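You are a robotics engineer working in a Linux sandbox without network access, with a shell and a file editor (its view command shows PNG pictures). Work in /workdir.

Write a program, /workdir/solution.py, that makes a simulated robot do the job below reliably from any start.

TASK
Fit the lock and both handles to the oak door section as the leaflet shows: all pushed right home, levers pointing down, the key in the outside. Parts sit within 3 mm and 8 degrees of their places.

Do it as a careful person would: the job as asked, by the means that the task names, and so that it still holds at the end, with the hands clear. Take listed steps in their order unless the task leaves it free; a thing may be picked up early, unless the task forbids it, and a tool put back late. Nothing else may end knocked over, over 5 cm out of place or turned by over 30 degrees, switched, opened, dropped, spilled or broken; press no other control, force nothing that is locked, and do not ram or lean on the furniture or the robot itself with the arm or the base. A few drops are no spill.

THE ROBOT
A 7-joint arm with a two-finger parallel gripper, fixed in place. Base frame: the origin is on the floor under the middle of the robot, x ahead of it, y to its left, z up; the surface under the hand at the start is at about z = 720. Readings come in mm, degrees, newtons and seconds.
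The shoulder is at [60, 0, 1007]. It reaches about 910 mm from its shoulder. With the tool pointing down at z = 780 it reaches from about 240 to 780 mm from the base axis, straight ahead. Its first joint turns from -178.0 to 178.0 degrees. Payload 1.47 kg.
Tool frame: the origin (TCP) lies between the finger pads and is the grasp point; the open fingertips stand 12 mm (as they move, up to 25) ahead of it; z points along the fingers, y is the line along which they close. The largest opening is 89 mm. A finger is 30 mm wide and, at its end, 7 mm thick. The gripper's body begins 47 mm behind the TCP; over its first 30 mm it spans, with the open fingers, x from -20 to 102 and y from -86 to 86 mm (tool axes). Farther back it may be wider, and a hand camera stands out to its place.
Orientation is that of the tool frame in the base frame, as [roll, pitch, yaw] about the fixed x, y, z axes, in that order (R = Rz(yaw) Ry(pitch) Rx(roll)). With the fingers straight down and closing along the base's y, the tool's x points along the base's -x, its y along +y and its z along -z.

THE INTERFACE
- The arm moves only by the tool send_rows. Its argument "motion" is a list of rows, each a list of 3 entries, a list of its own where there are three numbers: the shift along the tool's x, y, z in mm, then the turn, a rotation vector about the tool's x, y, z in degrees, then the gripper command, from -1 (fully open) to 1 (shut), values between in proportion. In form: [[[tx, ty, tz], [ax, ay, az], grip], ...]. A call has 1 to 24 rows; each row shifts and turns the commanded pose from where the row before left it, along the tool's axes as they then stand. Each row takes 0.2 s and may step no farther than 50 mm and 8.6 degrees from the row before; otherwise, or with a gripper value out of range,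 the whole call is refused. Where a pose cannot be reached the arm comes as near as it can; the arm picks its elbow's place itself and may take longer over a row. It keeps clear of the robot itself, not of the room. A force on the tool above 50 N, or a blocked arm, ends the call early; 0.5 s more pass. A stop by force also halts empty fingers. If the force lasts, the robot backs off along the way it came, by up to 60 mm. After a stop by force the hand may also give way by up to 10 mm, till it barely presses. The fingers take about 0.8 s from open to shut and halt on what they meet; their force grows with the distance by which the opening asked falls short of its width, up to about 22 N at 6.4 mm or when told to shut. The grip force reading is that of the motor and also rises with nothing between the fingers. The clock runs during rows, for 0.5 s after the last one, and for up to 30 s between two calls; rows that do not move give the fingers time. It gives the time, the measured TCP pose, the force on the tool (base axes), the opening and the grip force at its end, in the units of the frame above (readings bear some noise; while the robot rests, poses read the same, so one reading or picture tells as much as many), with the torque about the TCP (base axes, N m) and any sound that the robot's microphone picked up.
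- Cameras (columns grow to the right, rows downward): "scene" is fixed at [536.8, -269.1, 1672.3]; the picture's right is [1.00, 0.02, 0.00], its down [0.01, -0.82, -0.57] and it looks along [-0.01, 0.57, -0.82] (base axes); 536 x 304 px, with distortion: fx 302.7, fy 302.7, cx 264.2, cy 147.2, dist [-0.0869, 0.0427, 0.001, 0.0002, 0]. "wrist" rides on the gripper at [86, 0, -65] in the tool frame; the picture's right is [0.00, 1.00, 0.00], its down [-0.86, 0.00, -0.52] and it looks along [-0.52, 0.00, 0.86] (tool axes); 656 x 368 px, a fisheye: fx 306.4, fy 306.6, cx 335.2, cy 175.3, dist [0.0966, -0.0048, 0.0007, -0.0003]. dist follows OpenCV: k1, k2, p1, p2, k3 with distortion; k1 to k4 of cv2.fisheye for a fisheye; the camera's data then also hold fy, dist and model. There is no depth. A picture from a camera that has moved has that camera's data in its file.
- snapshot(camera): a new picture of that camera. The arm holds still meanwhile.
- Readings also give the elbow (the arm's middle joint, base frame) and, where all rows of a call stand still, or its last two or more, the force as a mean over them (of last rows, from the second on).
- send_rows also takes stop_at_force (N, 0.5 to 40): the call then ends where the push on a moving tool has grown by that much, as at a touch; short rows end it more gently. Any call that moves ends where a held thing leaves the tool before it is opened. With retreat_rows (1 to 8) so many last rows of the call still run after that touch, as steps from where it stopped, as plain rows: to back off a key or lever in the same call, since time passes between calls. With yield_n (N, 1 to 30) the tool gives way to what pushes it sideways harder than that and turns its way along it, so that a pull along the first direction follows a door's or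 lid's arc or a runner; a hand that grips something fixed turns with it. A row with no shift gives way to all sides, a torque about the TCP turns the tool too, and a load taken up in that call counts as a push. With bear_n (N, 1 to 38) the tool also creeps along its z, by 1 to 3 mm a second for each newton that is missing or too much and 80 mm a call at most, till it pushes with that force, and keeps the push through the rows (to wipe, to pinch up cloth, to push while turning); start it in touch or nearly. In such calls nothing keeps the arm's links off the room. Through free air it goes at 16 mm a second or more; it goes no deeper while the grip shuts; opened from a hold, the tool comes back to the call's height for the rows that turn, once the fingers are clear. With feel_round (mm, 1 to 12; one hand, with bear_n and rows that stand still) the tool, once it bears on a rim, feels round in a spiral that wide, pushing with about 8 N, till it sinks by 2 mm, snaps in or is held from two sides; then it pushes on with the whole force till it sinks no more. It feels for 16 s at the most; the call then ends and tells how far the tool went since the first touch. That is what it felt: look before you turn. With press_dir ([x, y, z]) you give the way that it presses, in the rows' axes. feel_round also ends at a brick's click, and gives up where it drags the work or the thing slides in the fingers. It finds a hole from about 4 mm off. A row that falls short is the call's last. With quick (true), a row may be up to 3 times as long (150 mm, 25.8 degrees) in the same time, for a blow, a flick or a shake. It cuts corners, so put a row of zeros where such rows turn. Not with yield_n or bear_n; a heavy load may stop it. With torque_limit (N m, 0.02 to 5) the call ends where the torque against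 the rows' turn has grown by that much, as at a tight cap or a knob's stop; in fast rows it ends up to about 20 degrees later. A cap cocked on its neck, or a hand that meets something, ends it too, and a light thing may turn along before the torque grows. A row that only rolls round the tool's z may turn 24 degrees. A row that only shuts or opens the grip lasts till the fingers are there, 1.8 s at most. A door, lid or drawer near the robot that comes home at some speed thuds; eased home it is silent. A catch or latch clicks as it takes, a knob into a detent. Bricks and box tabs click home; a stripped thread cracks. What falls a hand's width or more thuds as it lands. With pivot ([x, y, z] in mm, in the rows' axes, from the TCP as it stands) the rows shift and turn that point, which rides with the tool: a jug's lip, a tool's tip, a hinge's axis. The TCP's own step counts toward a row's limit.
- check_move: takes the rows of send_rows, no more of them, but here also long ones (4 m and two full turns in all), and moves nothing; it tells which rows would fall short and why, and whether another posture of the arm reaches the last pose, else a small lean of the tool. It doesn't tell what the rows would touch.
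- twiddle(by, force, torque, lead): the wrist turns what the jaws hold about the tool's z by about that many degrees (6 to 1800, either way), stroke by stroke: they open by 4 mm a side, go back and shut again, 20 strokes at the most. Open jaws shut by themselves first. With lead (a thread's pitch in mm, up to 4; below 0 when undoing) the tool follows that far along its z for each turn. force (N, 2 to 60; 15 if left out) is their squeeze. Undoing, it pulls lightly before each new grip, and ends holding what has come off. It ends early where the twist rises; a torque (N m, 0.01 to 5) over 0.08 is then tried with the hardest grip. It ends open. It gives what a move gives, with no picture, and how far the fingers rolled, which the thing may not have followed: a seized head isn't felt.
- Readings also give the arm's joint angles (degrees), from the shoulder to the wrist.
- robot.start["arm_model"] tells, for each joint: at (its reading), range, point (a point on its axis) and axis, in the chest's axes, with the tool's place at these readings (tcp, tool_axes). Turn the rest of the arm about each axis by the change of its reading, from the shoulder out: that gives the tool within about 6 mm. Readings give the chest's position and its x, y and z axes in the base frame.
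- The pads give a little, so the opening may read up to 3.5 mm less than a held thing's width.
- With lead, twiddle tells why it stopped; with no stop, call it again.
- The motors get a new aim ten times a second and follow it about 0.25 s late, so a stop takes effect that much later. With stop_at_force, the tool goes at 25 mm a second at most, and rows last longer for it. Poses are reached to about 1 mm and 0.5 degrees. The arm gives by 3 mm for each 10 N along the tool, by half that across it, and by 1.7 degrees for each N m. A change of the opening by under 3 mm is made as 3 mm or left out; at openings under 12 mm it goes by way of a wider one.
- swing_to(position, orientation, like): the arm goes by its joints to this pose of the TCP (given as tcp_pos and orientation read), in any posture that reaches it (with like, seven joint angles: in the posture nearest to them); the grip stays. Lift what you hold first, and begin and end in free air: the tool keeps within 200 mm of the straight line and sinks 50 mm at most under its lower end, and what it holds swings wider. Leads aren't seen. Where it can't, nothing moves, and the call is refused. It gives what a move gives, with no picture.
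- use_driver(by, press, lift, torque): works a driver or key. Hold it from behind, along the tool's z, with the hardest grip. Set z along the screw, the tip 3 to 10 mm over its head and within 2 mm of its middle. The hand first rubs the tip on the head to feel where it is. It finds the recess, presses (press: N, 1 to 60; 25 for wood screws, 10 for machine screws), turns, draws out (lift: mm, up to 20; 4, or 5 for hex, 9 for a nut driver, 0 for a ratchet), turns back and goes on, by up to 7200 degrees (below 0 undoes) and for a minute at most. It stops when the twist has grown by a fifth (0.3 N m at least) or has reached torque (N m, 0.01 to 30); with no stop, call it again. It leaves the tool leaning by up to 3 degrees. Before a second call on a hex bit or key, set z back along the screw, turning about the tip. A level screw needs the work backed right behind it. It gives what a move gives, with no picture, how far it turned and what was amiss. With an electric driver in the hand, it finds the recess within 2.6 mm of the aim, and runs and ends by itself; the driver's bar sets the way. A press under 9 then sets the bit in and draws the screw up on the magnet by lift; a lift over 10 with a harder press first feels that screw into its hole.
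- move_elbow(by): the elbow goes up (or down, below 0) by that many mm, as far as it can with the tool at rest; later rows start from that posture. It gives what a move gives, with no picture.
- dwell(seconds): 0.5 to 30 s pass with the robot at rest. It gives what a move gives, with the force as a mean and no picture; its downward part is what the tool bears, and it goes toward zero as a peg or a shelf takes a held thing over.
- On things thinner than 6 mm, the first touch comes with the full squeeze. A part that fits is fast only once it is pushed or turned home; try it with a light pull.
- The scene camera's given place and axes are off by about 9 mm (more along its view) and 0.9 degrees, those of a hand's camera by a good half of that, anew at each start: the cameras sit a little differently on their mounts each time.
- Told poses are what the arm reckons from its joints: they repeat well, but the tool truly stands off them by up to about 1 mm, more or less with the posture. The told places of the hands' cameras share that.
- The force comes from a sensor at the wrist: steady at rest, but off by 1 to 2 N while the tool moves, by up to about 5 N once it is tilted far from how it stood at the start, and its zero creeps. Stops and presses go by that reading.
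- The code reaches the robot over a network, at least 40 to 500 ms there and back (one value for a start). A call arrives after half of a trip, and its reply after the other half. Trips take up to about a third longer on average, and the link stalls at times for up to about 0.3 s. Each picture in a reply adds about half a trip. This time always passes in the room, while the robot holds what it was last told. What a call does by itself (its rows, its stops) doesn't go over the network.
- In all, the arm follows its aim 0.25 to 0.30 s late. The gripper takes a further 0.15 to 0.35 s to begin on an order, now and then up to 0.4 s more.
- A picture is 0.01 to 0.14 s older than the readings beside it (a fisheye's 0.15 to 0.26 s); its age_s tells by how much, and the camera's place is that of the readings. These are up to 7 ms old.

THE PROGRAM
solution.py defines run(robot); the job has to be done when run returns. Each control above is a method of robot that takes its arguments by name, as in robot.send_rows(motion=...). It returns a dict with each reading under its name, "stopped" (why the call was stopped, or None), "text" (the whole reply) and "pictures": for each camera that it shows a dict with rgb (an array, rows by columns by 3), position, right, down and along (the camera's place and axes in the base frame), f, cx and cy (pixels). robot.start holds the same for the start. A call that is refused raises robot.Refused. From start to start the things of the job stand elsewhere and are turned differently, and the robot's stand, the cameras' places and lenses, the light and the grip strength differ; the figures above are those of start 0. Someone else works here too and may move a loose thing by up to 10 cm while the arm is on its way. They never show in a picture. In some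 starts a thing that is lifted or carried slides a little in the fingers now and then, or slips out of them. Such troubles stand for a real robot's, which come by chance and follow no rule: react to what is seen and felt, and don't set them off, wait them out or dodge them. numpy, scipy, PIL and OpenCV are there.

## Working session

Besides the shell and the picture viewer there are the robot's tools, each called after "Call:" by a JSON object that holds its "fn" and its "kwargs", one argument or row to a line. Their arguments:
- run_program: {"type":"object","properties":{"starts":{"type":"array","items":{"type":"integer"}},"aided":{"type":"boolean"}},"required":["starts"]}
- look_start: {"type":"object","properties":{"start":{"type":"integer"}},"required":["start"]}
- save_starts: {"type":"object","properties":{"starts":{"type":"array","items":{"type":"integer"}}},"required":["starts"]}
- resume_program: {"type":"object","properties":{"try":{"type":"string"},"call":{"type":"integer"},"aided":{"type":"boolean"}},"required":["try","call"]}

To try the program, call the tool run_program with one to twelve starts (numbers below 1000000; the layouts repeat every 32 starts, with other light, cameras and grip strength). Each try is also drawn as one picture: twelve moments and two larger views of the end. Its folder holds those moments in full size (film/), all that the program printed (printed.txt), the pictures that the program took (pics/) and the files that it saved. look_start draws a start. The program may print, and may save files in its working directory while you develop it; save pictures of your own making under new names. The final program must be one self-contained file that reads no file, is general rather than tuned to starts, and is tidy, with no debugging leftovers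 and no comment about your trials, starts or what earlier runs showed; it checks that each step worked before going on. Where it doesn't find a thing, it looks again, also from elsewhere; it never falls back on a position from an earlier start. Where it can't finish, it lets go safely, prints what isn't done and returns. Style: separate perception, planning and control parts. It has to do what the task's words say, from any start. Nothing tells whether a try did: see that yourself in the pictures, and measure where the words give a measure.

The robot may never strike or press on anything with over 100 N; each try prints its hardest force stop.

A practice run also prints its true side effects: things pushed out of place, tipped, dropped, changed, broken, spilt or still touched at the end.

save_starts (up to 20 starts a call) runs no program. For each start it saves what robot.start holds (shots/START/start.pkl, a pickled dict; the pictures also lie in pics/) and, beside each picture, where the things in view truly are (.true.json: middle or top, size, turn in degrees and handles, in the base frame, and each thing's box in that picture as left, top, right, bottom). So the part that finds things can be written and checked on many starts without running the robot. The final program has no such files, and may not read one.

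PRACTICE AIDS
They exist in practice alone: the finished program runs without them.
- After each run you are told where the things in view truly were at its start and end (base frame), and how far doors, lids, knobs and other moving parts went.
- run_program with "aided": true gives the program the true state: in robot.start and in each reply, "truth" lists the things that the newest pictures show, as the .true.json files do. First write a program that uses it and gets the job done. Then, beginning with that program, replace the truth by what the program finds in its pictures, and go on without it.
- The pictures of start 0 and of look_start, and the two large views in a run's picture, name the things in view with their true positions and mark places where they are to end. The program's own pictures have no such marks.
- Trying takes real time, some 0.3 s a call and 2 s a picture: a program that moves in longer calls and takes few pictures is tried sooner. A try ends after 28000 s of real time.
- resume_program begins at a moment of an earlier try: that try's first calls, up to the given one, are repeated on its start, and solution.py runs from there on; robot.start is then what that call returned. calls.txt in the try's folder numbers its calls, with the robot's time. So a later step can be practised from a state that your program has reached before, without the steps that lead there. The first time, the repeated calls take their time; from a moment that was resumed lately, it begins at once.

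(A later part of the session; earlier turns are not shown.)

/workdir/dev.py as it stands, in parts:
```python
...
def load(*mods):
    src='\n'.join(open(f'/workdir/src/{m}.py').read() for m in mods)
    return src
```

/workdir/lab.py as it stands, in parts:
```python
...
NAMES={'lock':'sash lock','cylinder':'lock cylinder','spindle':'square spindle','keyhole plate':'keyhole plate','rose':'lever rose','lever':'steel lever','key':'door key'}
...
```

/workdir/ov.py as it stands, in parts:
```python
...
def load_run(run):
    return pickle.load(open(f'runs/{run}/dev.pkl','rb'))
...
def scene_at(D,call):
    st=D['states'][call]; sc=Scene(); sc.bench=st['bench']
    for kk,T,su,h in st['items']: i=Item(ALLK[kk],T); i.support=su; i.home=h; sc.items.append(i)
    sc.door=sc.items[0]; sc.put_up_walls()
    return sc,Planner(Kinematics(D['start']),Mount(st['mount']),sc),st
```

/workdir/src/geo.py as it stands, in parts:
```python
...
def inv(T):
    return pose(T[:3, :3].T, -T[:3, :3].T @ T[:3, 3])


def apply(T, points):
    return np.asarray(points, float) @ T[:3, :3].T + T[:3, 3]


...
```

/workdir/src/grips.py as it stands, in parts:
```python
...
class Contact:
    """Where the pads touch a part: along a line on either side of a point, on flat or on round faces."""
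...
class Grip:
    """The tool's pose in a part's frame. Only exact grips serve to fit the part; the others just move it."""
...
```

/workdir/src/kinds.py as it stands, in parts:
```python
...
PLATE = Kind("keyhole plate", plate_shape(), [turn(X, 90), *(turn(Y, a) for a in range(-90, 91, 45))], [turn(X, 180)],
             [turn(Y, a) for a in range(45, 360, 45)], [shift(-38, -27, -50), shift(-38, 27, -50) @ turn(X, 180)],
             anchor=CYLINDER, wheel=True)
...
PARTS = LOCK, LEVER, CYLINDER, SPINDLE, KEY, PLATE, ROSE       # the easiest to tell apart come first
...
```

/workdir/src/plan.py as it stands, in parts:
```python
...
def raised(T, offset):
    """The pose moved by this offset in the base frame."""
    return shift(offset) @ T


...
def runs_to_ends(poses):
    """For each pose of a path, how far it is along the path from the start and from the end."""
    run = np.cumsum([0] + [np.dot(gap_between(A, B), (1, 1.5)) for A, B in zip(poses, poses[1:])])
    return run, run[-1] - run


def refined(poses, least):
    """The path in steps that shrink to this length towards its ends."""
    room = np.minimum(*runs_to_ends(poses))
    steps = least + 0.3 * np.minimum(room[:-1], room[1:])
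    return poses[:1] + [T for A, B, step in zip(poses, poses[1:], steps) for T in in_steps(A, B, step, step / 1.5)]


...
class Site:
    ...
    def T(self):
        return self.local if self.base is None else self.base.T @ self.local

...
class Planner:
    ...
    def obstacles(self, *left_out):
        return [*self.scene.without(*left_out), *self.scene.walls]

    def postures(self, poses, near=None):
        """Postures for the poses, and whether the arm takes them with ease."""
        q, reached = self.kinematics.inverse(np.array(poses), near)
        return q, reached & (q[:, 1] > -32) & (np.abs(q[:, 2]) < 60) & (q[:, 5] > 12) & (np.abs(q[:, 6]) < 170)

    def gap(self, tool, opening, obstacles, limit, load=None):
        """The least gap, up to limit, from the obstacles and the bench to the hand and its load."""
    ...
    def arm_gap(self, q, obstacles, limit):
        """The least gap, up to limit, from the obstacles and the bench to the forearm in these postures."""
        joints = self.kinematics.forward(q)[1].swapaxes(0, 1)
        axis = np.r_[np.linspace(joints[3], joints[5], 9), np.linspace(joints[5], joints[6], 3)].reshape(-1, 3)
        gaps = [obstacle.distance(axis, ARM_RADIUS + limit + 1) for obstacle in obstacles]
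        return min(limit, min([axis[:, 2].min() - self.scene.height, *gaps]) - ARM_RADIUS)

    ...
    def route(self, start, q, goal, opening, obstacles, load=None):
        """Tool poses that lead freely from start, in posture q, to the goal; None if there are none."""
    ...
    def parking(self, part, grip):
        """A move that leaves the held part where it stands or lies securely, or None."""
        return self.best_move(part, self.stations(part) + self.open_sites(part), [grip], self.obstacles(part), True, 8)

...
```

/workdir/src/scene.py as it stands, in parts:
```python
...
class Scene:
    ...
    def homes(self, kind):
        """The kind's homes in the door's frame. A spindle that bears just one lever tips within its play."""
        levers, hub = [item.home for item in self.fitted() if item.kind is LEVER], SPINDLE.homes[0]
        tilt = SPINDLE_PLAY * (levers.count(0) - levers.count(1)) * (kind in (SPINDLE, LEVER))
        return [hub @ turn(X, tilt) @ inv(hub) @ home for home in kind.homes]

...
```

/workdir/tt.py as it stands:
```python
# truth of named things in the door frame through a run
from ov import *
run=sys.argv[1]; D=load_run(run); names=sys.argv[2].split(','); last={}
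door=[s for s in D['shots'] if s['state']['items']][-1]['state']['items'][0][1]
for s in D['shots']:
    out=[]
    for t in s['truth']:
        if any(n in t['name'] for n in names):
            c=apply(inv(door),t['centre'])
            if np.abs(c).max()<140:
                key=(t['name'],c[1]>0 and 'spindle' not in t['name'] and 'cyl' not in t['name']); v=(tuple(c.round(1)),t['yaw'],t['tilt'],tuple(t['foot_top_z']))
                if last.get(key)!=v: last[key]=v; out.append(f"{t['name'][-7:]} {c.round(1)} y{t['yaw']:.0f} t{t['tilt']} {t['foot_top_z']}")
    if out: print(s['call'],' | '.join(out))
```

Call:
{"fn": "run_program", "kwargs": {
  "starts": [1,2,3,5,4,6],
  "aided": true
}}

```text
start 1: the program ran to its end; ended at 1923 s after 792 calls; force stops 0; side effects: none; picture: runs/037_start1/film.png
truly, at the start (base frame, mm): sash lock middle [221.0, 747.0, 772.0], turned -179.0 degrees; square spindle middle [579.0, 327.0, 747.0], turned -37.0 degrees; lock cylinder middle [541.0, 261.0, 751.0], turned -37.0 degrees; lever rose middle [70.0, 700.0, 731.0], turned -31.0 degrees; keyhole plate middle [190.0, 582.0, 754.0], turned -46.0 degrees; steel lever middle [112.0, 483.0, 791.0], turned 134.0 degrees; lever rose middle [326.0, 532.0, 745.0], turned 1.0 degrees; keyhole plate middle [461.0, 297.0, 754.0], turned -37.0 degrees; steel lever middle [296.0, 199.0, 734.0], turned 126.0 degrees; door key middle [486.0, 209.0, 747.0], turned -37.0 degrees; cylinder board middle [485.0, 253.0, 752.0], turned -37.0 degrees
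truly, at the end (base frame, mm): sash lock middle [371.0, 435.0, 879.0], turned -45.0 degrees; lock cylinder middle [345.0, 408.0, 860.0], turned -44.0 degrees; lever rose middle [382.0, 475.0, 860.0], turned 135.0 degrees; keyhole plate middle [325.0, 428.0, 859.0], turned -45.0 degrees; steel lever middle [440.0, 418.0, 806.0], turned -45.0 degrees; steel lever middle [354.0, 503.0, 807.0], turned 135.0 degrees; lock board middle [144.0, 601.0, 752.0], turned -46.0 degrees; cylinder board middle [485.0, 254.0, 752.0], turned -37.0 degrees; leaflet middle [717.0, 455.0, 853.0], turned -45.0 degrees
truly, parts that move: brown sample box lid flap turns from 90 (shut) to 0 (open) degrees: 0 at the start, 0 to 0 on the way, 0 at the end; brown sample box right lid wing turns from 90 (shut) to 0 (open) degrees: 0 at the start, 0 to 0 on the way, 0 at the end
All parts are fitted and home.

start 2: the program ran to its end; ended at 3118 s after 1254 calls; force stops 0; side effects: none; picture: runs/037_start2/film.png
truly, at the start (base frame, mm): sash lock middle [-8.0, 745.0, 763.0], turned 129.0 degrees; square spindle middle [608.0, 304.0, 747.0], turned -45.0 degrees; lock cylinder middle [562.0, 244.0, 751.0], turned -45.0 degrees; lever rose middle [244.0, 786.0, 731.0], turned -132.0 degrees; keyhole plate middle [131.0, 649.0, 754.0], turned -47.0 degrees; steel lever middle [159.0, 515.0, 729.0], turned 154.0 degrees; lever rose middle [304.0, 278.0, 745.0], turned 59.0 degrees; keyhole plate middle [488.0, 290.0, 754.0], turned -45.0 degrees; steel lever middle [335.0, 448.0, 738.0], turned -8.0 degrees; door key middle [501.0, 200.0, 747.0], turned -45.0 degrees
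truly, at the end (base frame, mm): sash lock middle [301.0, 505.0, 879.0], turned -45.0 degrees; lock cylinder middle [273.0, 478.0, 860.0], turned -45.0 degrees; lever rose middle [312.0, 545.0, 860.0], turned 135.0 degrees; keyhole plate middle [293.0, 459.0, 859.0], turned -45.0 degrees; steel lever middle [370.0, 488.0, 806.0], turned -44.0 degrees; lever rose middle [341.0, 517.0, 860.0], turned -45.0 degrees; keyhole plate middle [254.0, 498.0, 859.0], turned -45.0 degrees; steel lever middle [282.0, 574.0, 807.0], turned 135.0 degrees; door key middle [302.0, 459.0, 859.0], turned -45.0 degrees; lock board middle [85.0, 668.0, 752.0], turned -47.0 degrees; leaflet middle [641.0, 533.0, 853.0], turned -44.0 degrees
truly, parts that move: brown sample box lid flap turns from 90 (shut) to 0 (open) degrees: 0 at the start, 0 to 0 on the way, 0 at the end; brown sample box right lid wing turns from 90 (shut) to 0 (open) degrees: 0 at the start, 0 to 0 on the way, 0 at the end; brown sample box lid turns from 90 (shut) to 0 (open) degrees: 0 at the start, 0 to 0 on the way, 0 at the end; brown sample box left lid wing turns from 90 (shut) to 0 (open) degrees: 0 at the start, 0 to 0 on the way, 0 at the end
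Trying again: the lever does not go in.
Trying again: something is not where it was.
Trying again: the lever does not come up.
All parts are fitted and home.

start 3: the program ran to its end; ended at 756 s after 306 calls; force stops 0; side effects: none; picture: runs/037_start3/film.png
truly, at the start (base frame, mm): sash lock middle [512.0, 298.0, 772.0], turned -95.0 degrees; square spindle middle [563.0, -392.0, 747.0], turned -89.0 degrees; lock cylinder middle [488.0, -403.0, 751.0], turned -89.0 degrees; lever rose middle [372.0, 133.0, 731.0], turned 95.0 degrees; keyhole plate middle [494.0, 204.0, 754.0], turned -95.0 degrees; steel lever middle [278.0, 54.0, 729.0], turned 40.0 degrees; lever rose middle [265.0, -223.0, 745.0], turned -4.0 degrees; keyhole plate middle [466.0, -318.0, 754.0], turned -89.0 degrees; steel lever middle [364.0, -235.0, 734.0], turned -4.0 degrees; door key middle [413.0, -392.0, 747.0], turned -89.0 degrees; leaflet middle [500.0, 501.0, 838.0], turned 180.0 degrees; lock board middle [478.0, 251.0, 752.0], turned -95.0 degrees
truly, at the end (base frame, mm): sash lock middle [470.0, -55.0, 879.0], turned -90.0 degrees; square spindle middle [506.0, -55.0, 860.0], turned 90.0 degrees; lock cylinder middle [432.0, -55.0, 860.0], turned -90.0 degrees; lever rose middle [372.0, 133.0, 731.0], turned 95.0 degrees; keyhole plate middle [472.0, 130.0, 745.0], turned -169.0 degrees; steel lever middle [278.0, 54.0, 729.0], turned 40.0 degrees; lever rose middle [265.0, -223.0, 745.0], turned -4.0 degrees; keyhole plate middle [466.0, -318.0, 754.0], turned -89.0 degrees; steel lever middle [364.0, -235.0, 734.0], turned -4.0 degrees; door key middle [413.0, -392.0, 747.0], turned -89.0 degrees; lock board middle [478.0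, 251.0, 752.0], turned -95.0 degrees
truly, parts that move: brown sample box lid flap turns from 90 (shut) to 0 (open) degrees: 0 at the start, 0 to 0 on the way, 0 at the end
Trying again: there is no free way.
Trying again: there is no free way.
Trying again: there is no free way.
Trying again: there is no free way.
Trying again: there is no free way.
Trying again: there is no free way.
Trying again: there is no free way.
Trying again: there is no free way.
Trying again: there is no free way.
Trying again: there is no free way.
Trying again: there is no free way.
Trying again: there is no free way.
Trying again: there is no free way.
Trying again: there is no free way.
Trying again: there is no free way.
Trying again: there is no free way.
Trying again: there is no free way.
Trying again: there is no free way.
Trying again: there is no free way.
Trying again: there is no free way.
Not fitted: keyhole plate, keyhole plate, rose, rose, lever, lever, key.

start 5: the program ran to its end; ended at 1756 s after 673 calls; force stops 0; side effects: none; picture: runs/037_start5/film.png
truly, at the start (base frame, mm): sash lock middle [275.0, 611.0, 772.0], turned -45.0 degrees; square spindle middle [786.0, 205.0, 747.0], turned -52.0 degrees; lock cylinder middle [734.0, 150.0, 751.0], turned -52.0 degrees; lever rose middle [191.0, 646.0, 734.0], turned 135.0 degrees; keyhole plate middle [335.0, 537.0, 754.0], turned -45.0 degrees; steel lever middle [370.0, 459.0, 735.0], turned -137.0 degrees; lever rose middle [453.0, 179.0, 745.0], turned 35.0 degrees; keyhole plate middle [665.0, 204.0, 754.0], turned -52.0 degrees; steel lever middle [488.0, 89.0, 733.0], turned 129.0 degrees; door key middle [667.0, 113.0, 747.0], turned -52.0 degrees
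truly, at the end (base frame, mm): sash lock middle [512.0, 364.0, 879.0], turned -45.0 degrees; square spindle middle [538.0, 389.0, 860.0], turned 135.0 degrees; lock cylinder middle [485.0, 337.0, 860.0], turned -45.0 degrees; steel lever middle [565.0, 109.0, 791.0], turned 83.0 degrees; lever rose middle [553.0, 375.0, 860.0], turned -45.0 degrees; keyhole plate middle [505.0, 318.0, 859.0], turned -45.0 degrees; steel lever middle [496.0, 191.0, 729.0], turned -70.0 degrees; door key middle [667.0, 113.0, 747.0], turned -52.0 degrees; cylinder board middle [678.0, 157.0, 752.0], turned -52.0 degrees
Trying again: there is no way to take the rose.
Trying again: the lever does not come up.
Trying again: there is no free way.
Trying again: there is no free way.
Trying again: there is no free way.
Trying again: there is no free way.
Trying again: there is no free way.
Trying again: there is no free way.
Trying again: there is no free way.
Trying again: there is no free way.
Trying again: there is no free way.
Not fitted: lever, lever, key.

start 4: the program ran to its end; ended at 2194 s after 974 calls; force stops 0; side effects: none; picture: runs/037_start4/film.png
truly, at the start (base frame, mm): sash lock middle [257.0, 720.0, 772.0], turned -26.0 degrees; square spindle middle [686.0, 311.0, 747.0], turned -34.0 degrees; lock cylinder middle [652.0, 243.0, 751.0], turned -34.0 degrees; lever rose middle [228.0, 533.0, 754.0], turned 17.0 degrees; keyhole plate middle [337.0, 669.0, 754.0], turned -26.0 degrees; steel lever middle [353.0, 556.0, 735.0], turned -36.0 degrees; lever rose middle [575.0, 360.0, 754.0], turned 39.0 degrees; keyhole plate middle [571.0, 274.0, 754.0], turned -34.0 degrees; steel lever middle [486.0, 180.0, 791.0], turned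 -34.0 degrees; door key middle [600.0, 188.0, 747.0], turned -34.0 degrees
truly, at the end (base frame, mm): sash lock middle [442.0, 435.0, 879.0], turned -45.0 degrees; lock cylinder middle [415.0, 409.0, 860.0], turned -46.0 degrees; lever rose middle [453.0, 475.0, 860.0], turned 135.0 degrees; keyhole plate middle [396.0, 428.0, 859.0], turned 135.0 degrees; steel lever middle [425.0, 504.0, 806.0], turned 135.0 degrees; steel lever middle [511.0, 417.0, 806.0], turned -46.0 degrees; lock board middle [288.0, 671.0, 752.0], turned -26.0 degrees; leaflet middle [786.0, 455.0, 853.0], turned -45.0 degrees; cylinder board middle [596.0, 232.0, 752.0], turned -34.0 degrees
truly, parts that move: brown sample box lid flap turns from 90 (shut) to 0 (open) degrees: 0 at the start, 0 to 0 on the way, 0 at the end
Trying again: the keyhole plate does not come up.
Trying again: the rose does not come up.
Trying again: the keyhole plate does not come up.
Trying again: something is not where it was.
Trying again: the arm was stopped on its way.
Trying again: the lever slipped from the fingers.
All parts are fitted and home.

start 6: the program ran to its end; ended at 2077 s after 907 calls; force stops 0; side effects: none; picture: runs/037_start6/film.png
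truly, at the start (base frame, mm): sash lock middle [274.0, 582.0, 772.0], turned -68.0 degrees; square spindle middle [721.0, 185.0, 747.0], turned -44.0 degrees; lock cylinder middle [675.0, 124.0, 751.0], turned -44.0 degrees; lever rose middle [143.0, 404.0, 745.0], turned -155.0 degrees; keyhole plate middle [300.0, 490.0, 754.0], turned -68.0 degrees; steel lever middle [191.0, 427.0, 791.0], turned 112.0 degrees; lever rose middle [763.0, 86.0, 745.0], turned 120.0 degrees; keyhole plate middle [601.0, 169.0, 754.0], turned -44.0 degrees; steel lever middle [428.0, 207.0, 729.0], turned -8.0 degrees; door key middle [614.0, 79.0, 747.0], turned -44.0 degrees; lock board middle [265.0, 524.0, 752.0], turned -68.0 degrees
truly, at the end (base frame, mm): sash lock middle [442.0, 364.0, 879.0], turned -45.0 degrees; lock cylinder middle [414.0, 337.0, 860.0], turned -45.0 degrees; lever rose middle [453.0, 404.0, 860.0], turned 135.0 degrees; keyhole plate middle [395.0, 356.0, 859.0], turned -44.0 degrees; steel lever middle [510.0, 347.0, 806.0], turned -44.0 degrees; lever rose middle [482.0, 375.0, 860.0], turned -45.0 degrees; keyhole plate middle [434.0, 318.0, 859.0], turned -45.0 degrees; steel lever middle [423.0, 433.0, 807.0], turned 135.0 degrees; door key middle [443.0, 318.0, 859.0], turned -45.0 degrees; lock board middle [264.0, 523.0, 752.0], turned -68.0 degrees
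truly, parts that move: brown sample box lid flap turns from 90 (shut) to 0 (open) degrees: 0 at the start, 0 to 0 on the way, 0 at the end
All parts are fitted and home.
```

View /workdir/runs/037_start6/film.png

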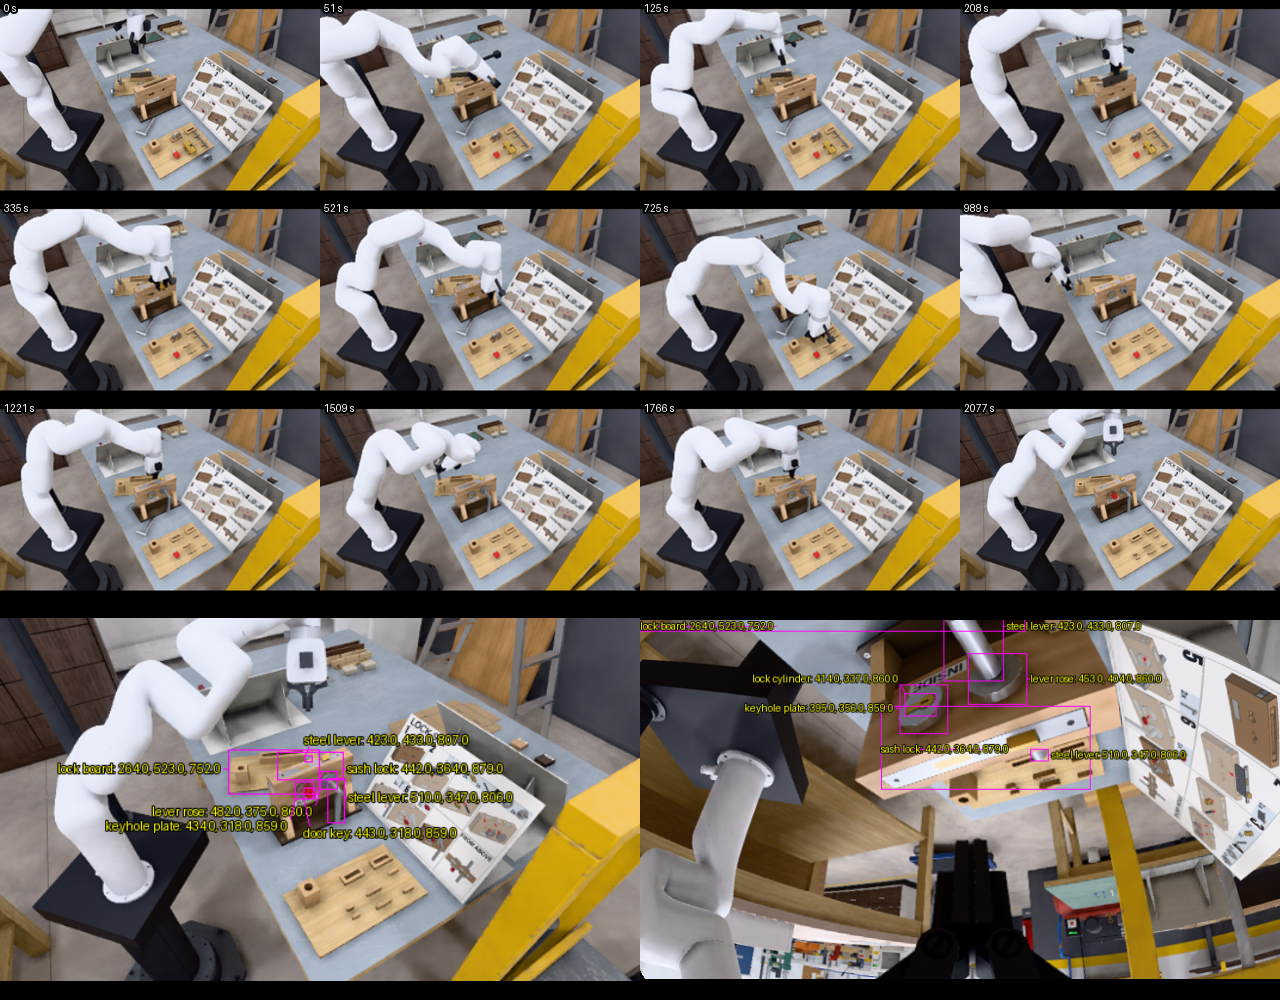

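```bash
cd /workdir && cp -r src bak/src_037 && N=12 ./sm 037
```

```text
## runs/037_start1 [792] END clock 1922 cpu 123 wall 1713
## runs/037_start2 [1254] END clock 3117 cpu 190 wall 2751
[560]    stop: row 2: it sank and bears again, or is held from two sides [ 0.3 -0.6 -0.5] []
[679]  err [-3.8 -6.3 -0.6] SLID
[761] SETBACK the lever does not go in
[767]    stop: None F [ 0.1 -1.5  0.8] ['heard: thud']
[860]  err [-0.3 -3.1  1.5] SLID
[989] SETBACK something is not where it was
[1016]  err [ 0.2 -0.5  0.2] SLID
[1051]    stop: row 9: the held thing left the tool [-0.3 -2.8  1.3] []
[1051] SETBACK the lever does not come up
## runs/037_start3 [306] END clock 756 cpu 83 wall 722
[60]  err [-0.6 -0.8 -1. ] SLID
[278] SETBACK there is no free way
[279] SETBACK there is no free way
[280] SETBACK there is no free way
[281] SETBACK there is no free way
[282] SETBACK there is no free way
[283] SETBACK there is no free way
[284] SETBACK there is no free way
[285] SETBACK there is no free way
[286] SETBACK there is no free way
[287] SETBACK there is no free way
[288] SETBACK there is no free way
## runs/037_start4 [974] END clock 2194 cpu 145 wall 1937
[288]    stop: row 13: the held thing left the tool [-0.5 -0.4  0.3] []
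[288] SETBACK the keyhole plate does not come up
[380]    stop: row 13: the held thing left the tool [-0.9  0.   0.5] []
[380] SETBACK the rose does not come up
[472]    stop: row 13: the held thing left the tool [-0.7  0.1  0.5] []
[472] SETBACK the keyhole plate does not come up
[563] SETBACK something is not where it was
[589]  err [ 0.1  0.2 -1. ] SLID
[674]  err [ 0.8 -0.2  0.8] SLID
[745]    stop: row 23: the held thing left the tool [-0.7 -0.2  0.7] ['heard: thud']
[745] SETBACK the arm was stopped on its way
[745] SETBACK the lever slipped from the fingers
## runs/037_start5 [673] END clock 1756 cpu 133 wall 1472
[357]  plan NONE 1s
[357] SETBACK there is no way to take the rose
[409]    stop: row 2: it sank and bears again, or is held from two sides [-0.1 -1.2 -1.6] []
[630]    stop: row 9: the held thing left the tool [-0.9  0.  -0.7] []
[630] SETBACK the lever does not come up
[656] SETBACK there is no free way
[657] SETBACK there is no free way
[658] SETBACK there is no free way
[659] SETBACK there is no free way
[660] SETBACK there is no free way
[661] SETBACK there is no free way
[662] SETBACK there is no free way
## runs/037_start6 [907] END clock 2077 cpu 137 wall 1932
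[480]    stop: row 2: it sank and bears again, or is held from two sides [-0.3  1.7  0. ] []
[525]  err [ 0.2 -4.1  2.2] SLID
```

```bash
cd /workdir && export OMP_NUM_THREADS=1 && cat > fin.py <<'E'
# last true pose of each part against its home, in the door frame
from ov import *
for d in sorted(glob.glob(f'runs/{sys.argv[1]}_start*')):
    D=pickle.load(open(d+'/dev.pkl','rb')); S=[s for s in D['shots'] if s['state']['items']]
    if not S: continue
    door=S[-1]['state']['items'][0][1]; last={}
    for s in S:
        for t in s['truth']:
            for kind in PARTS:
                if NAMES[kind.name]==t['name']:
                    for k,h in enumerate(kind.homes):
                        e=apply(inv(door),t['centre'])-apply(h,kind.shape.centre)
                        if np.linalg.norm(e)<25: last[kind.name[:4]+str(k)]=(e,t['tilt'],s['call'])
    print(d[5:],' '.join(f"{n}:{np.linalg.norm(e):.1f}"+(f"[{e[0]:.1f},{e[1]:.1f},{e[2]:.1f}|t{t}]" if np.linalg.norm(e)>2 or 3<t<177 else '') for n,(e,t,c) in last.items()))
E
python3 fin.py 037; W=150 ./lg 037_start3 255 281 'reg \|anchor'; W=150 ./lg 037_start5 612 658 'reg \|anchor\|confirm'
```

```text
037_start1 lock0:0.9 cyli0:0.3 spin0:0.6 keyh1:1.4 keyh0:0.8 rose1:0.8 rose0:1.0 leve0:1.6 leve1:1.0 key0:1.4
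037_start2 lock0:0.7 cyli0:1.0 spin0:1.9 keyh0:1.3 keyh1:1.7 rose1:0.5 rose0:1.0 leve0:1.8 leve1:1.4 key0:1.3
037_start3 lock0:0.6 cyli0:0.5 spin0:0.6
037_start4 lock0:0.7 cyli0:1.4 spin0:1.9 keyh0:1.3 rose1:0.6 rose0:0.7 keyh1:1.7 leve0:1.7 leve1:2.1[1.3,-0.4,-1.6|t1] key0:1.1
037_start5 lock0:1.2 cyli0:1.2 spin0:0.9 keyh1:1.7 keyh0:0.8 rose0:1.3 rose1:1.1
037_start6 lock0:0.6 cyli0:1.0 spin0:3.9[-0.8,3.8,-0.1|t0] keyh1:1.5 keyh0:1.2 rose0:0.3 rose1:0.6 leve0:1.6 leve1:1.1 key0:1.1
[257]  confirm 0.56 [ 0.3  0.1 -0.2 -0.  -0.   0.1] err [ 0.6 -0.1 -0.3]
[259]  confirm 0.51 [-0.1 -0.2 -0.  -0.1 -0.   0.1] err [ 0.4 -0.2 -0.3]
[261]  confirm 0.55 [-0.2  0.1  0.2  0.  -0.  -0.2] err [ 0.2 -0.1 -0.2]
[264]  held 0.58 w49.8 [ 0.3 -0.3 -0.3  0.  -0.7 -0. ] err [-0.  -0.4 -0.3] 
[266]  held 0.66 w49.8 [ 0.  -0.1 -0.1  0.  -0.2  0. ] err [ 1.  -1.3 -0.4] 
[266]  picked F [-0.2  0.5 -0.6]
[266]  carry HOME1 c0.9 take - leave 1/93 0.9 sh0
[268]  held 0.61 w49.8 [ 0.  -0.1 -0.1  0.  -0.1  0. ] err [ 0.3 -0.6  0.3] 
[276]   touch 0.6 3.00 
[278]  route None 0s
[278] SETBACK there is no free way
[279]  held 0.63 w49.8 [-0.  -0.  -0.   0.   0.1 -0. ] err [ 0.3 -0.8  0.4] 
[279]  route None 0s
[279] SETBACK there is no free way
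[280]  held 0.63 w49.8 [-0.  -0.   0.   0.   0.2  0. ] err [ 0.3 -0.8  0.4] 
[280]  route None 0s
[280] SETBACK there is no free way
[281]  held 0.63 w49.8 [-0.  -0.  -0.  -0.   0.2  0. ] err [ 0.3 -0.8  0.4] 
[281]  route None 0s
[281] SETBACK there is no free way
[617]  review 3 lever 0.56 d0.5/1 1s
[617]  plan HOME0 c0.0 take 0/70 0.0 leave 0/-78 0.0 sh0 1s
[629]  held 0.50 w18.9 [-0.4 -0.2 -0.1 -0.3  0.1  0.2] err [-0.1 -0.6 -0. ] 
[630]    stop: row 9: the held thing left the tool; the commanded pose is now the measured one F [-0.9  0.  -0.7] []
[630]   slide stop 40.8 short F [-0.6  0.6 -0.7]
[630] SETBACK the lever does not come up
[634] == lever at [-212. -176.   16.] clock 1635 cpu 119 wall 1368
[642]  review 3 lever 0.60 d1.0/1 lever 0.61 d0.7/1 1s
[642]  plan st[-182.  171.    9.] c10.7 take 8/-156 0.0 leave 0/-22 0.3 sh0 2s
[654]  held 0.48 w18.9 [-0.  -0.3 -0.1 -0.  -0.2 -0. ] err [-1.5  0.9  1.1] 
[656]  held 0.48 w18.9 [-0.1  0.   0.2  0.   0.3  0. ] err [-0.7 -0.   1.4] 
[656]  picked F [-0.5  0.  -1.8]
[656]  carry st[-182.  171.    9.] c0.3 take - leave 0/-22 0.3 sh0
[656]  route None 0s
[656] SETBACK there is no free way
[657]  held 0.49 w18.9 [-0.1 -0.   0.1  0.   0.2  0.1] err [-0.5 -0.1  0.1] 
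[657]  route None 0s
[657] SETBACK there is no free way
[658]  held 0.50 w18.9 [-0.1  0.   0.1 -0.   0.1 -0. ] err [-0.4 -0.1 -0. ] 
[658]  route None 0s
[658] SETBACK there is no free way
```

```bash
cd /workdir && export OMP_NUM_THREADS=1 && cat > rt.py <<'E'
from ov import *
def at(run,call):
    D=load_run(run); s=[s for s in D['shots'] if s['call']==call][0]; st=dict(s['state'],bench=D['states'][max(k for k in D['states'] if k<=call)]['bench'])
    D['states'][call]=st; sc,pl,st=scene_at(D,call); part=s['held'] and sc.items[s['held'][0]]
    return D,s,sc,pl,part
def why(pl,start,goal,width,ob,load):
    q=pl.postures([start]); print('start',q,'gap',pl.gap(start,width,ob,30,load),'goal',pl.postures([goal]),pl.gap(goal,width,ob,30,load))
    f=pl.is_free
    def g(poses,opening,obstacles,load):
        q,r=pl.postures(poses); P=refined(poses,4); needs=np.clip(0.15*np.minimum(*runs_to_ends(P))-1,-0.5,20)
        gs=np.array([pl.gap(T,opening,obstacles,25,load) for T in P]); k=np.argmin(gs-needs)
        print(len(poses),'arm',round(pl.arm_gap(q[r],obstacles,30),1),'worst',k,len(P),round(gs[k],1),round(needs[k],1),P[k][:3,3]); return f(poses,opening,obstacles,load)
    pl.is_free=g; print(pl.route(start,q[0][0],goal,width,ob,load) is not None)
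E
cat > t46.py <<'E'
from rt import *
D,s,sc,pl,part=at('037_start3',279); held=s['held'][1]
site=[x for x in pl.homes(PLATE) if x.home==1 and (x.T@inv(held))[2,2]<-0.9 and x.way@(x.T[:3,3]-sc.door.T[:3,3])<0][0]
why(pl,s['T'],raised(site.T,-35*site.way)@inv(held),s['width'],pl.obstacles(part),(part.shape,held))
D,s,sc,pl,part=at('037_start5',657); held=s['held'][1]
m=pl.parking(part,Grip(Contact((0,-46.6,-40),Y,Z,60,18.2,False),inv(held),0,False))
why(pl,s['T'],raised(m.site.T,-(m.site.depth+24)*m.site.way)@inv(held),s['width'],pl.obstacles(part),(part.shape,held))
E
python3 t46.py; python3 tt.py 037_start6 spindle,"steel lever" | tail -22 | cut -c1-150
```

```text
start (array([[  1.33,  -9.57,  -0.02, 128.54,  -0.31,  62.13, -88.45]]), array([ True])) gap 24.66829654543525 goal (array([[  2.84, -10.02,   0.01, 143.69,   0.07,  47.52, -87.15]]), array([ True])) 24.3823512463506
7 arm 30 worst 10 21 19.6 5.9 [454.55  13.97 915.91]
True
start (array([[ 11.98,   8.76,   0.99, 139.11,  10.62,  28.07, 146.  ]]), array([ True])) gap 4.996864132068552 goal (array([[ 52.2 ,  12.88,  -0.02, 138.12,  -0.12,  29.3 ,  22.29]]), array([ True])) 23.230427478053528
39 arm 30 worst 30 53 -17.5 20.0 [398.23 265.08 848.95]
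44 arm 30 worst 38 61 -18.1 20.0 [367.86 296.85 919.01]
51 arm 30 worst 11 68 2.6 9.7 [484.8 107.7 870.6]
57 arm 30 worst 11 73 2.5 9.6 [484.8  107.7  870.28]
63 arm 30 worst 11 81 1.3 8.1 [484.8  107.7  860.09]
40 arm 30 worst 28 52 -15.7 20.0 [395.63 252.06 849.01]
44 arm 30 worst 39 62 -13.6 20.0 [362.23 291.31 919.08]
51 arm 30 worst 10 68 5.4 7.9 [479.22 106.28 858.74]
57 arm 30 worst 10 73 4.1 7.9 [480.74 106.67 858.46]
63 arm 30 worst 11 81 3.1 8.1 [481.61 106.89 860.09]
40 arm 30 worst 28 52 -15.7 20.0 [395.63 252.06 849.01]
44 arm 30 worst 39 62 -13.6 20.0 [362.23 291.31 919.08]
51 arm 30 worst 10 68 5.4 7.9 [479.22 106.28 858.74]
57 arm 30 worst 10 73 4.1 7.9 [480.74 106.67 858.46]
63 arm 30 worst 11 81 3.1 8.1 [481.61 106.89 860.09]
False
232 spindle [ 35.2  -0.4 -50.1] y135 t0 [856.0, 864.0]
426 spindle [ 35.2  -0.4 -50.1] y136 t0 [856.0, 864.0]
490 spindle [ 35.9  -1.1 -50.1] y136 t0 [856.0, 864.0]
525 l lever [ -0.2 -45.7 -34.1] y-45 t1 [813.0, 938.0]
535 l lever [  35.8 -104.4 -105.1] y-45 t2 [742.0, 868.0]
537 l lever [  35.8  -84.6 -104.1] y-45 t2 [743.0, 869.0]
554 spindle [ 35.2   5.2 -50.1] y136 t2 [854.0, 866.0] | l lever [  35.9  -57.7 -106.1] y-45 t4 [740.0, 868.0]
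560 spindle [ 35.2   5.2 -50.1] y135 t2 [854.0, 866.0] | l lever [  35.9  -57.7 -106.1] y-44 t4 [740.0, 868.0]
577 spindle [ 35.2   2.4 -50.1] y136 t2 [854.0, 867.0] | l lever [  35.9  -60.6 -106.1] y-44 t5 [739.0, 868.0]
594 spindle [ 35.2   2.4 -50.1] y136 t3 [854.0, 867.0] | l lever [  36.6  -61.3 -106.1] y-44 t5 [739.0, 868.0]
628 spindle [ 35.9   1.7 -50.1] y136 t3 [854.0, 867.0] | l lever [  35.9  -62.  -106.1] y-44 t5 [739.0, 868.0]
666 l lever [-120.4 -100.8 -136.1] y-8 t90 [765.0, 784.0]
671 l lever [  35.9  -62.  -106.1] y-44 t5 [739.0, 868.0]
710 l lever [ -0.1  46.3 -26.1] y135 t2 [821.0, 947.0]
725 l lever [ 36.  109.2 -99.1] y135 t2 [748.0, 874.0]
727 l lever [  34.5   89.4 -100.1] y135 t2 [747.0, 873.0]
745 spindle [ 35.9   1.7 -50.1] y135 t0 [856.0, 864.0] | l lever [  35.9  -64.8 -104.1] y-45 t2 [743.0, 869.0] | l lever [  35.2   60.4 -103.1] y135 t
753 l lever [  35.9  -64.8 -104.1] y-44 t2 [743.0, 869.0]
769 spindle [ 35.2   3.8 -50.1] y135 t0 [856.0, 864.0] | l lever [  35.9  -60.6 -104.1] y-45 t2 [743.0, 869.0] | l lever [  35.2   61.8 -104.1] y135 t
786 l lever [  35.2   61.8 -103.1] y135 t1 [744.0, 869.0]
803 spindle [ 35.2   3.8 -50.1] y136 t0 [856.0, 864.0]
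820 l lever [  35.9  -60.6 -104.1] y-44 t2 [743.0, 869.0]
```

```bash
cd /workdir; ls; wc -l src/*.py; ls runs | tail -20
```

```text
bak
build.py
cal0.pkl
cal1.pkl
corr0.npy
dev.py
door0.npy
e1.py
e2.py
e3.py
ed.py
fin.py
lab.py
lg
mont.py
mount0.npy
o1.txt
o2.txt
old
ov.png
ov.py
oz.py
pics
pm.py
rect.py
rt.py
runs
shots
show.py
sm
solution.py
src
start0
t1.py
t10.py
t11.py
t12.py
t13.py
t2.py
t20.py
t21.py
t22.py
t23.py
t24.py
t25.py
t26.py
t27.py
t28.py
t29.py
t3.py
t30.py
t31.py
t32.py
t33.py
t34.py
t35.py
t36.py
t37.py
t38.py
t39.py
t4.py
t40.py
t41.py
t42.py
t43.py
t44.py
t45.py
t46.py
t5.py
t6.py
t7.py
t8.py
t9.py
tt.py
v
x20.py
x21.py
x22.py
x23.py
x24.py
x25.py
xraw.py
    86 src/arm.py
   166 src/cam.py
    99 src/debug.py
   113 src/fit.py
    82 src/geo.py
   123 src/grips.py
   331 src/job.py
    60 src/kin.py
    73 src/kinds.py
   156 src/models.py
   378 src/plan.py
   324 src/scene.py
   184 src/shape.py
  2175 total
026_start0
027_start0
028_start0
029_start0
030_start0
031_start0
032_start0
033_start1
033_start2
033_start3
033_start5
034_start1
035_start1
036_start1
037_start1
037_start2
037_start3
037_start4
037_start5
037_start6
```

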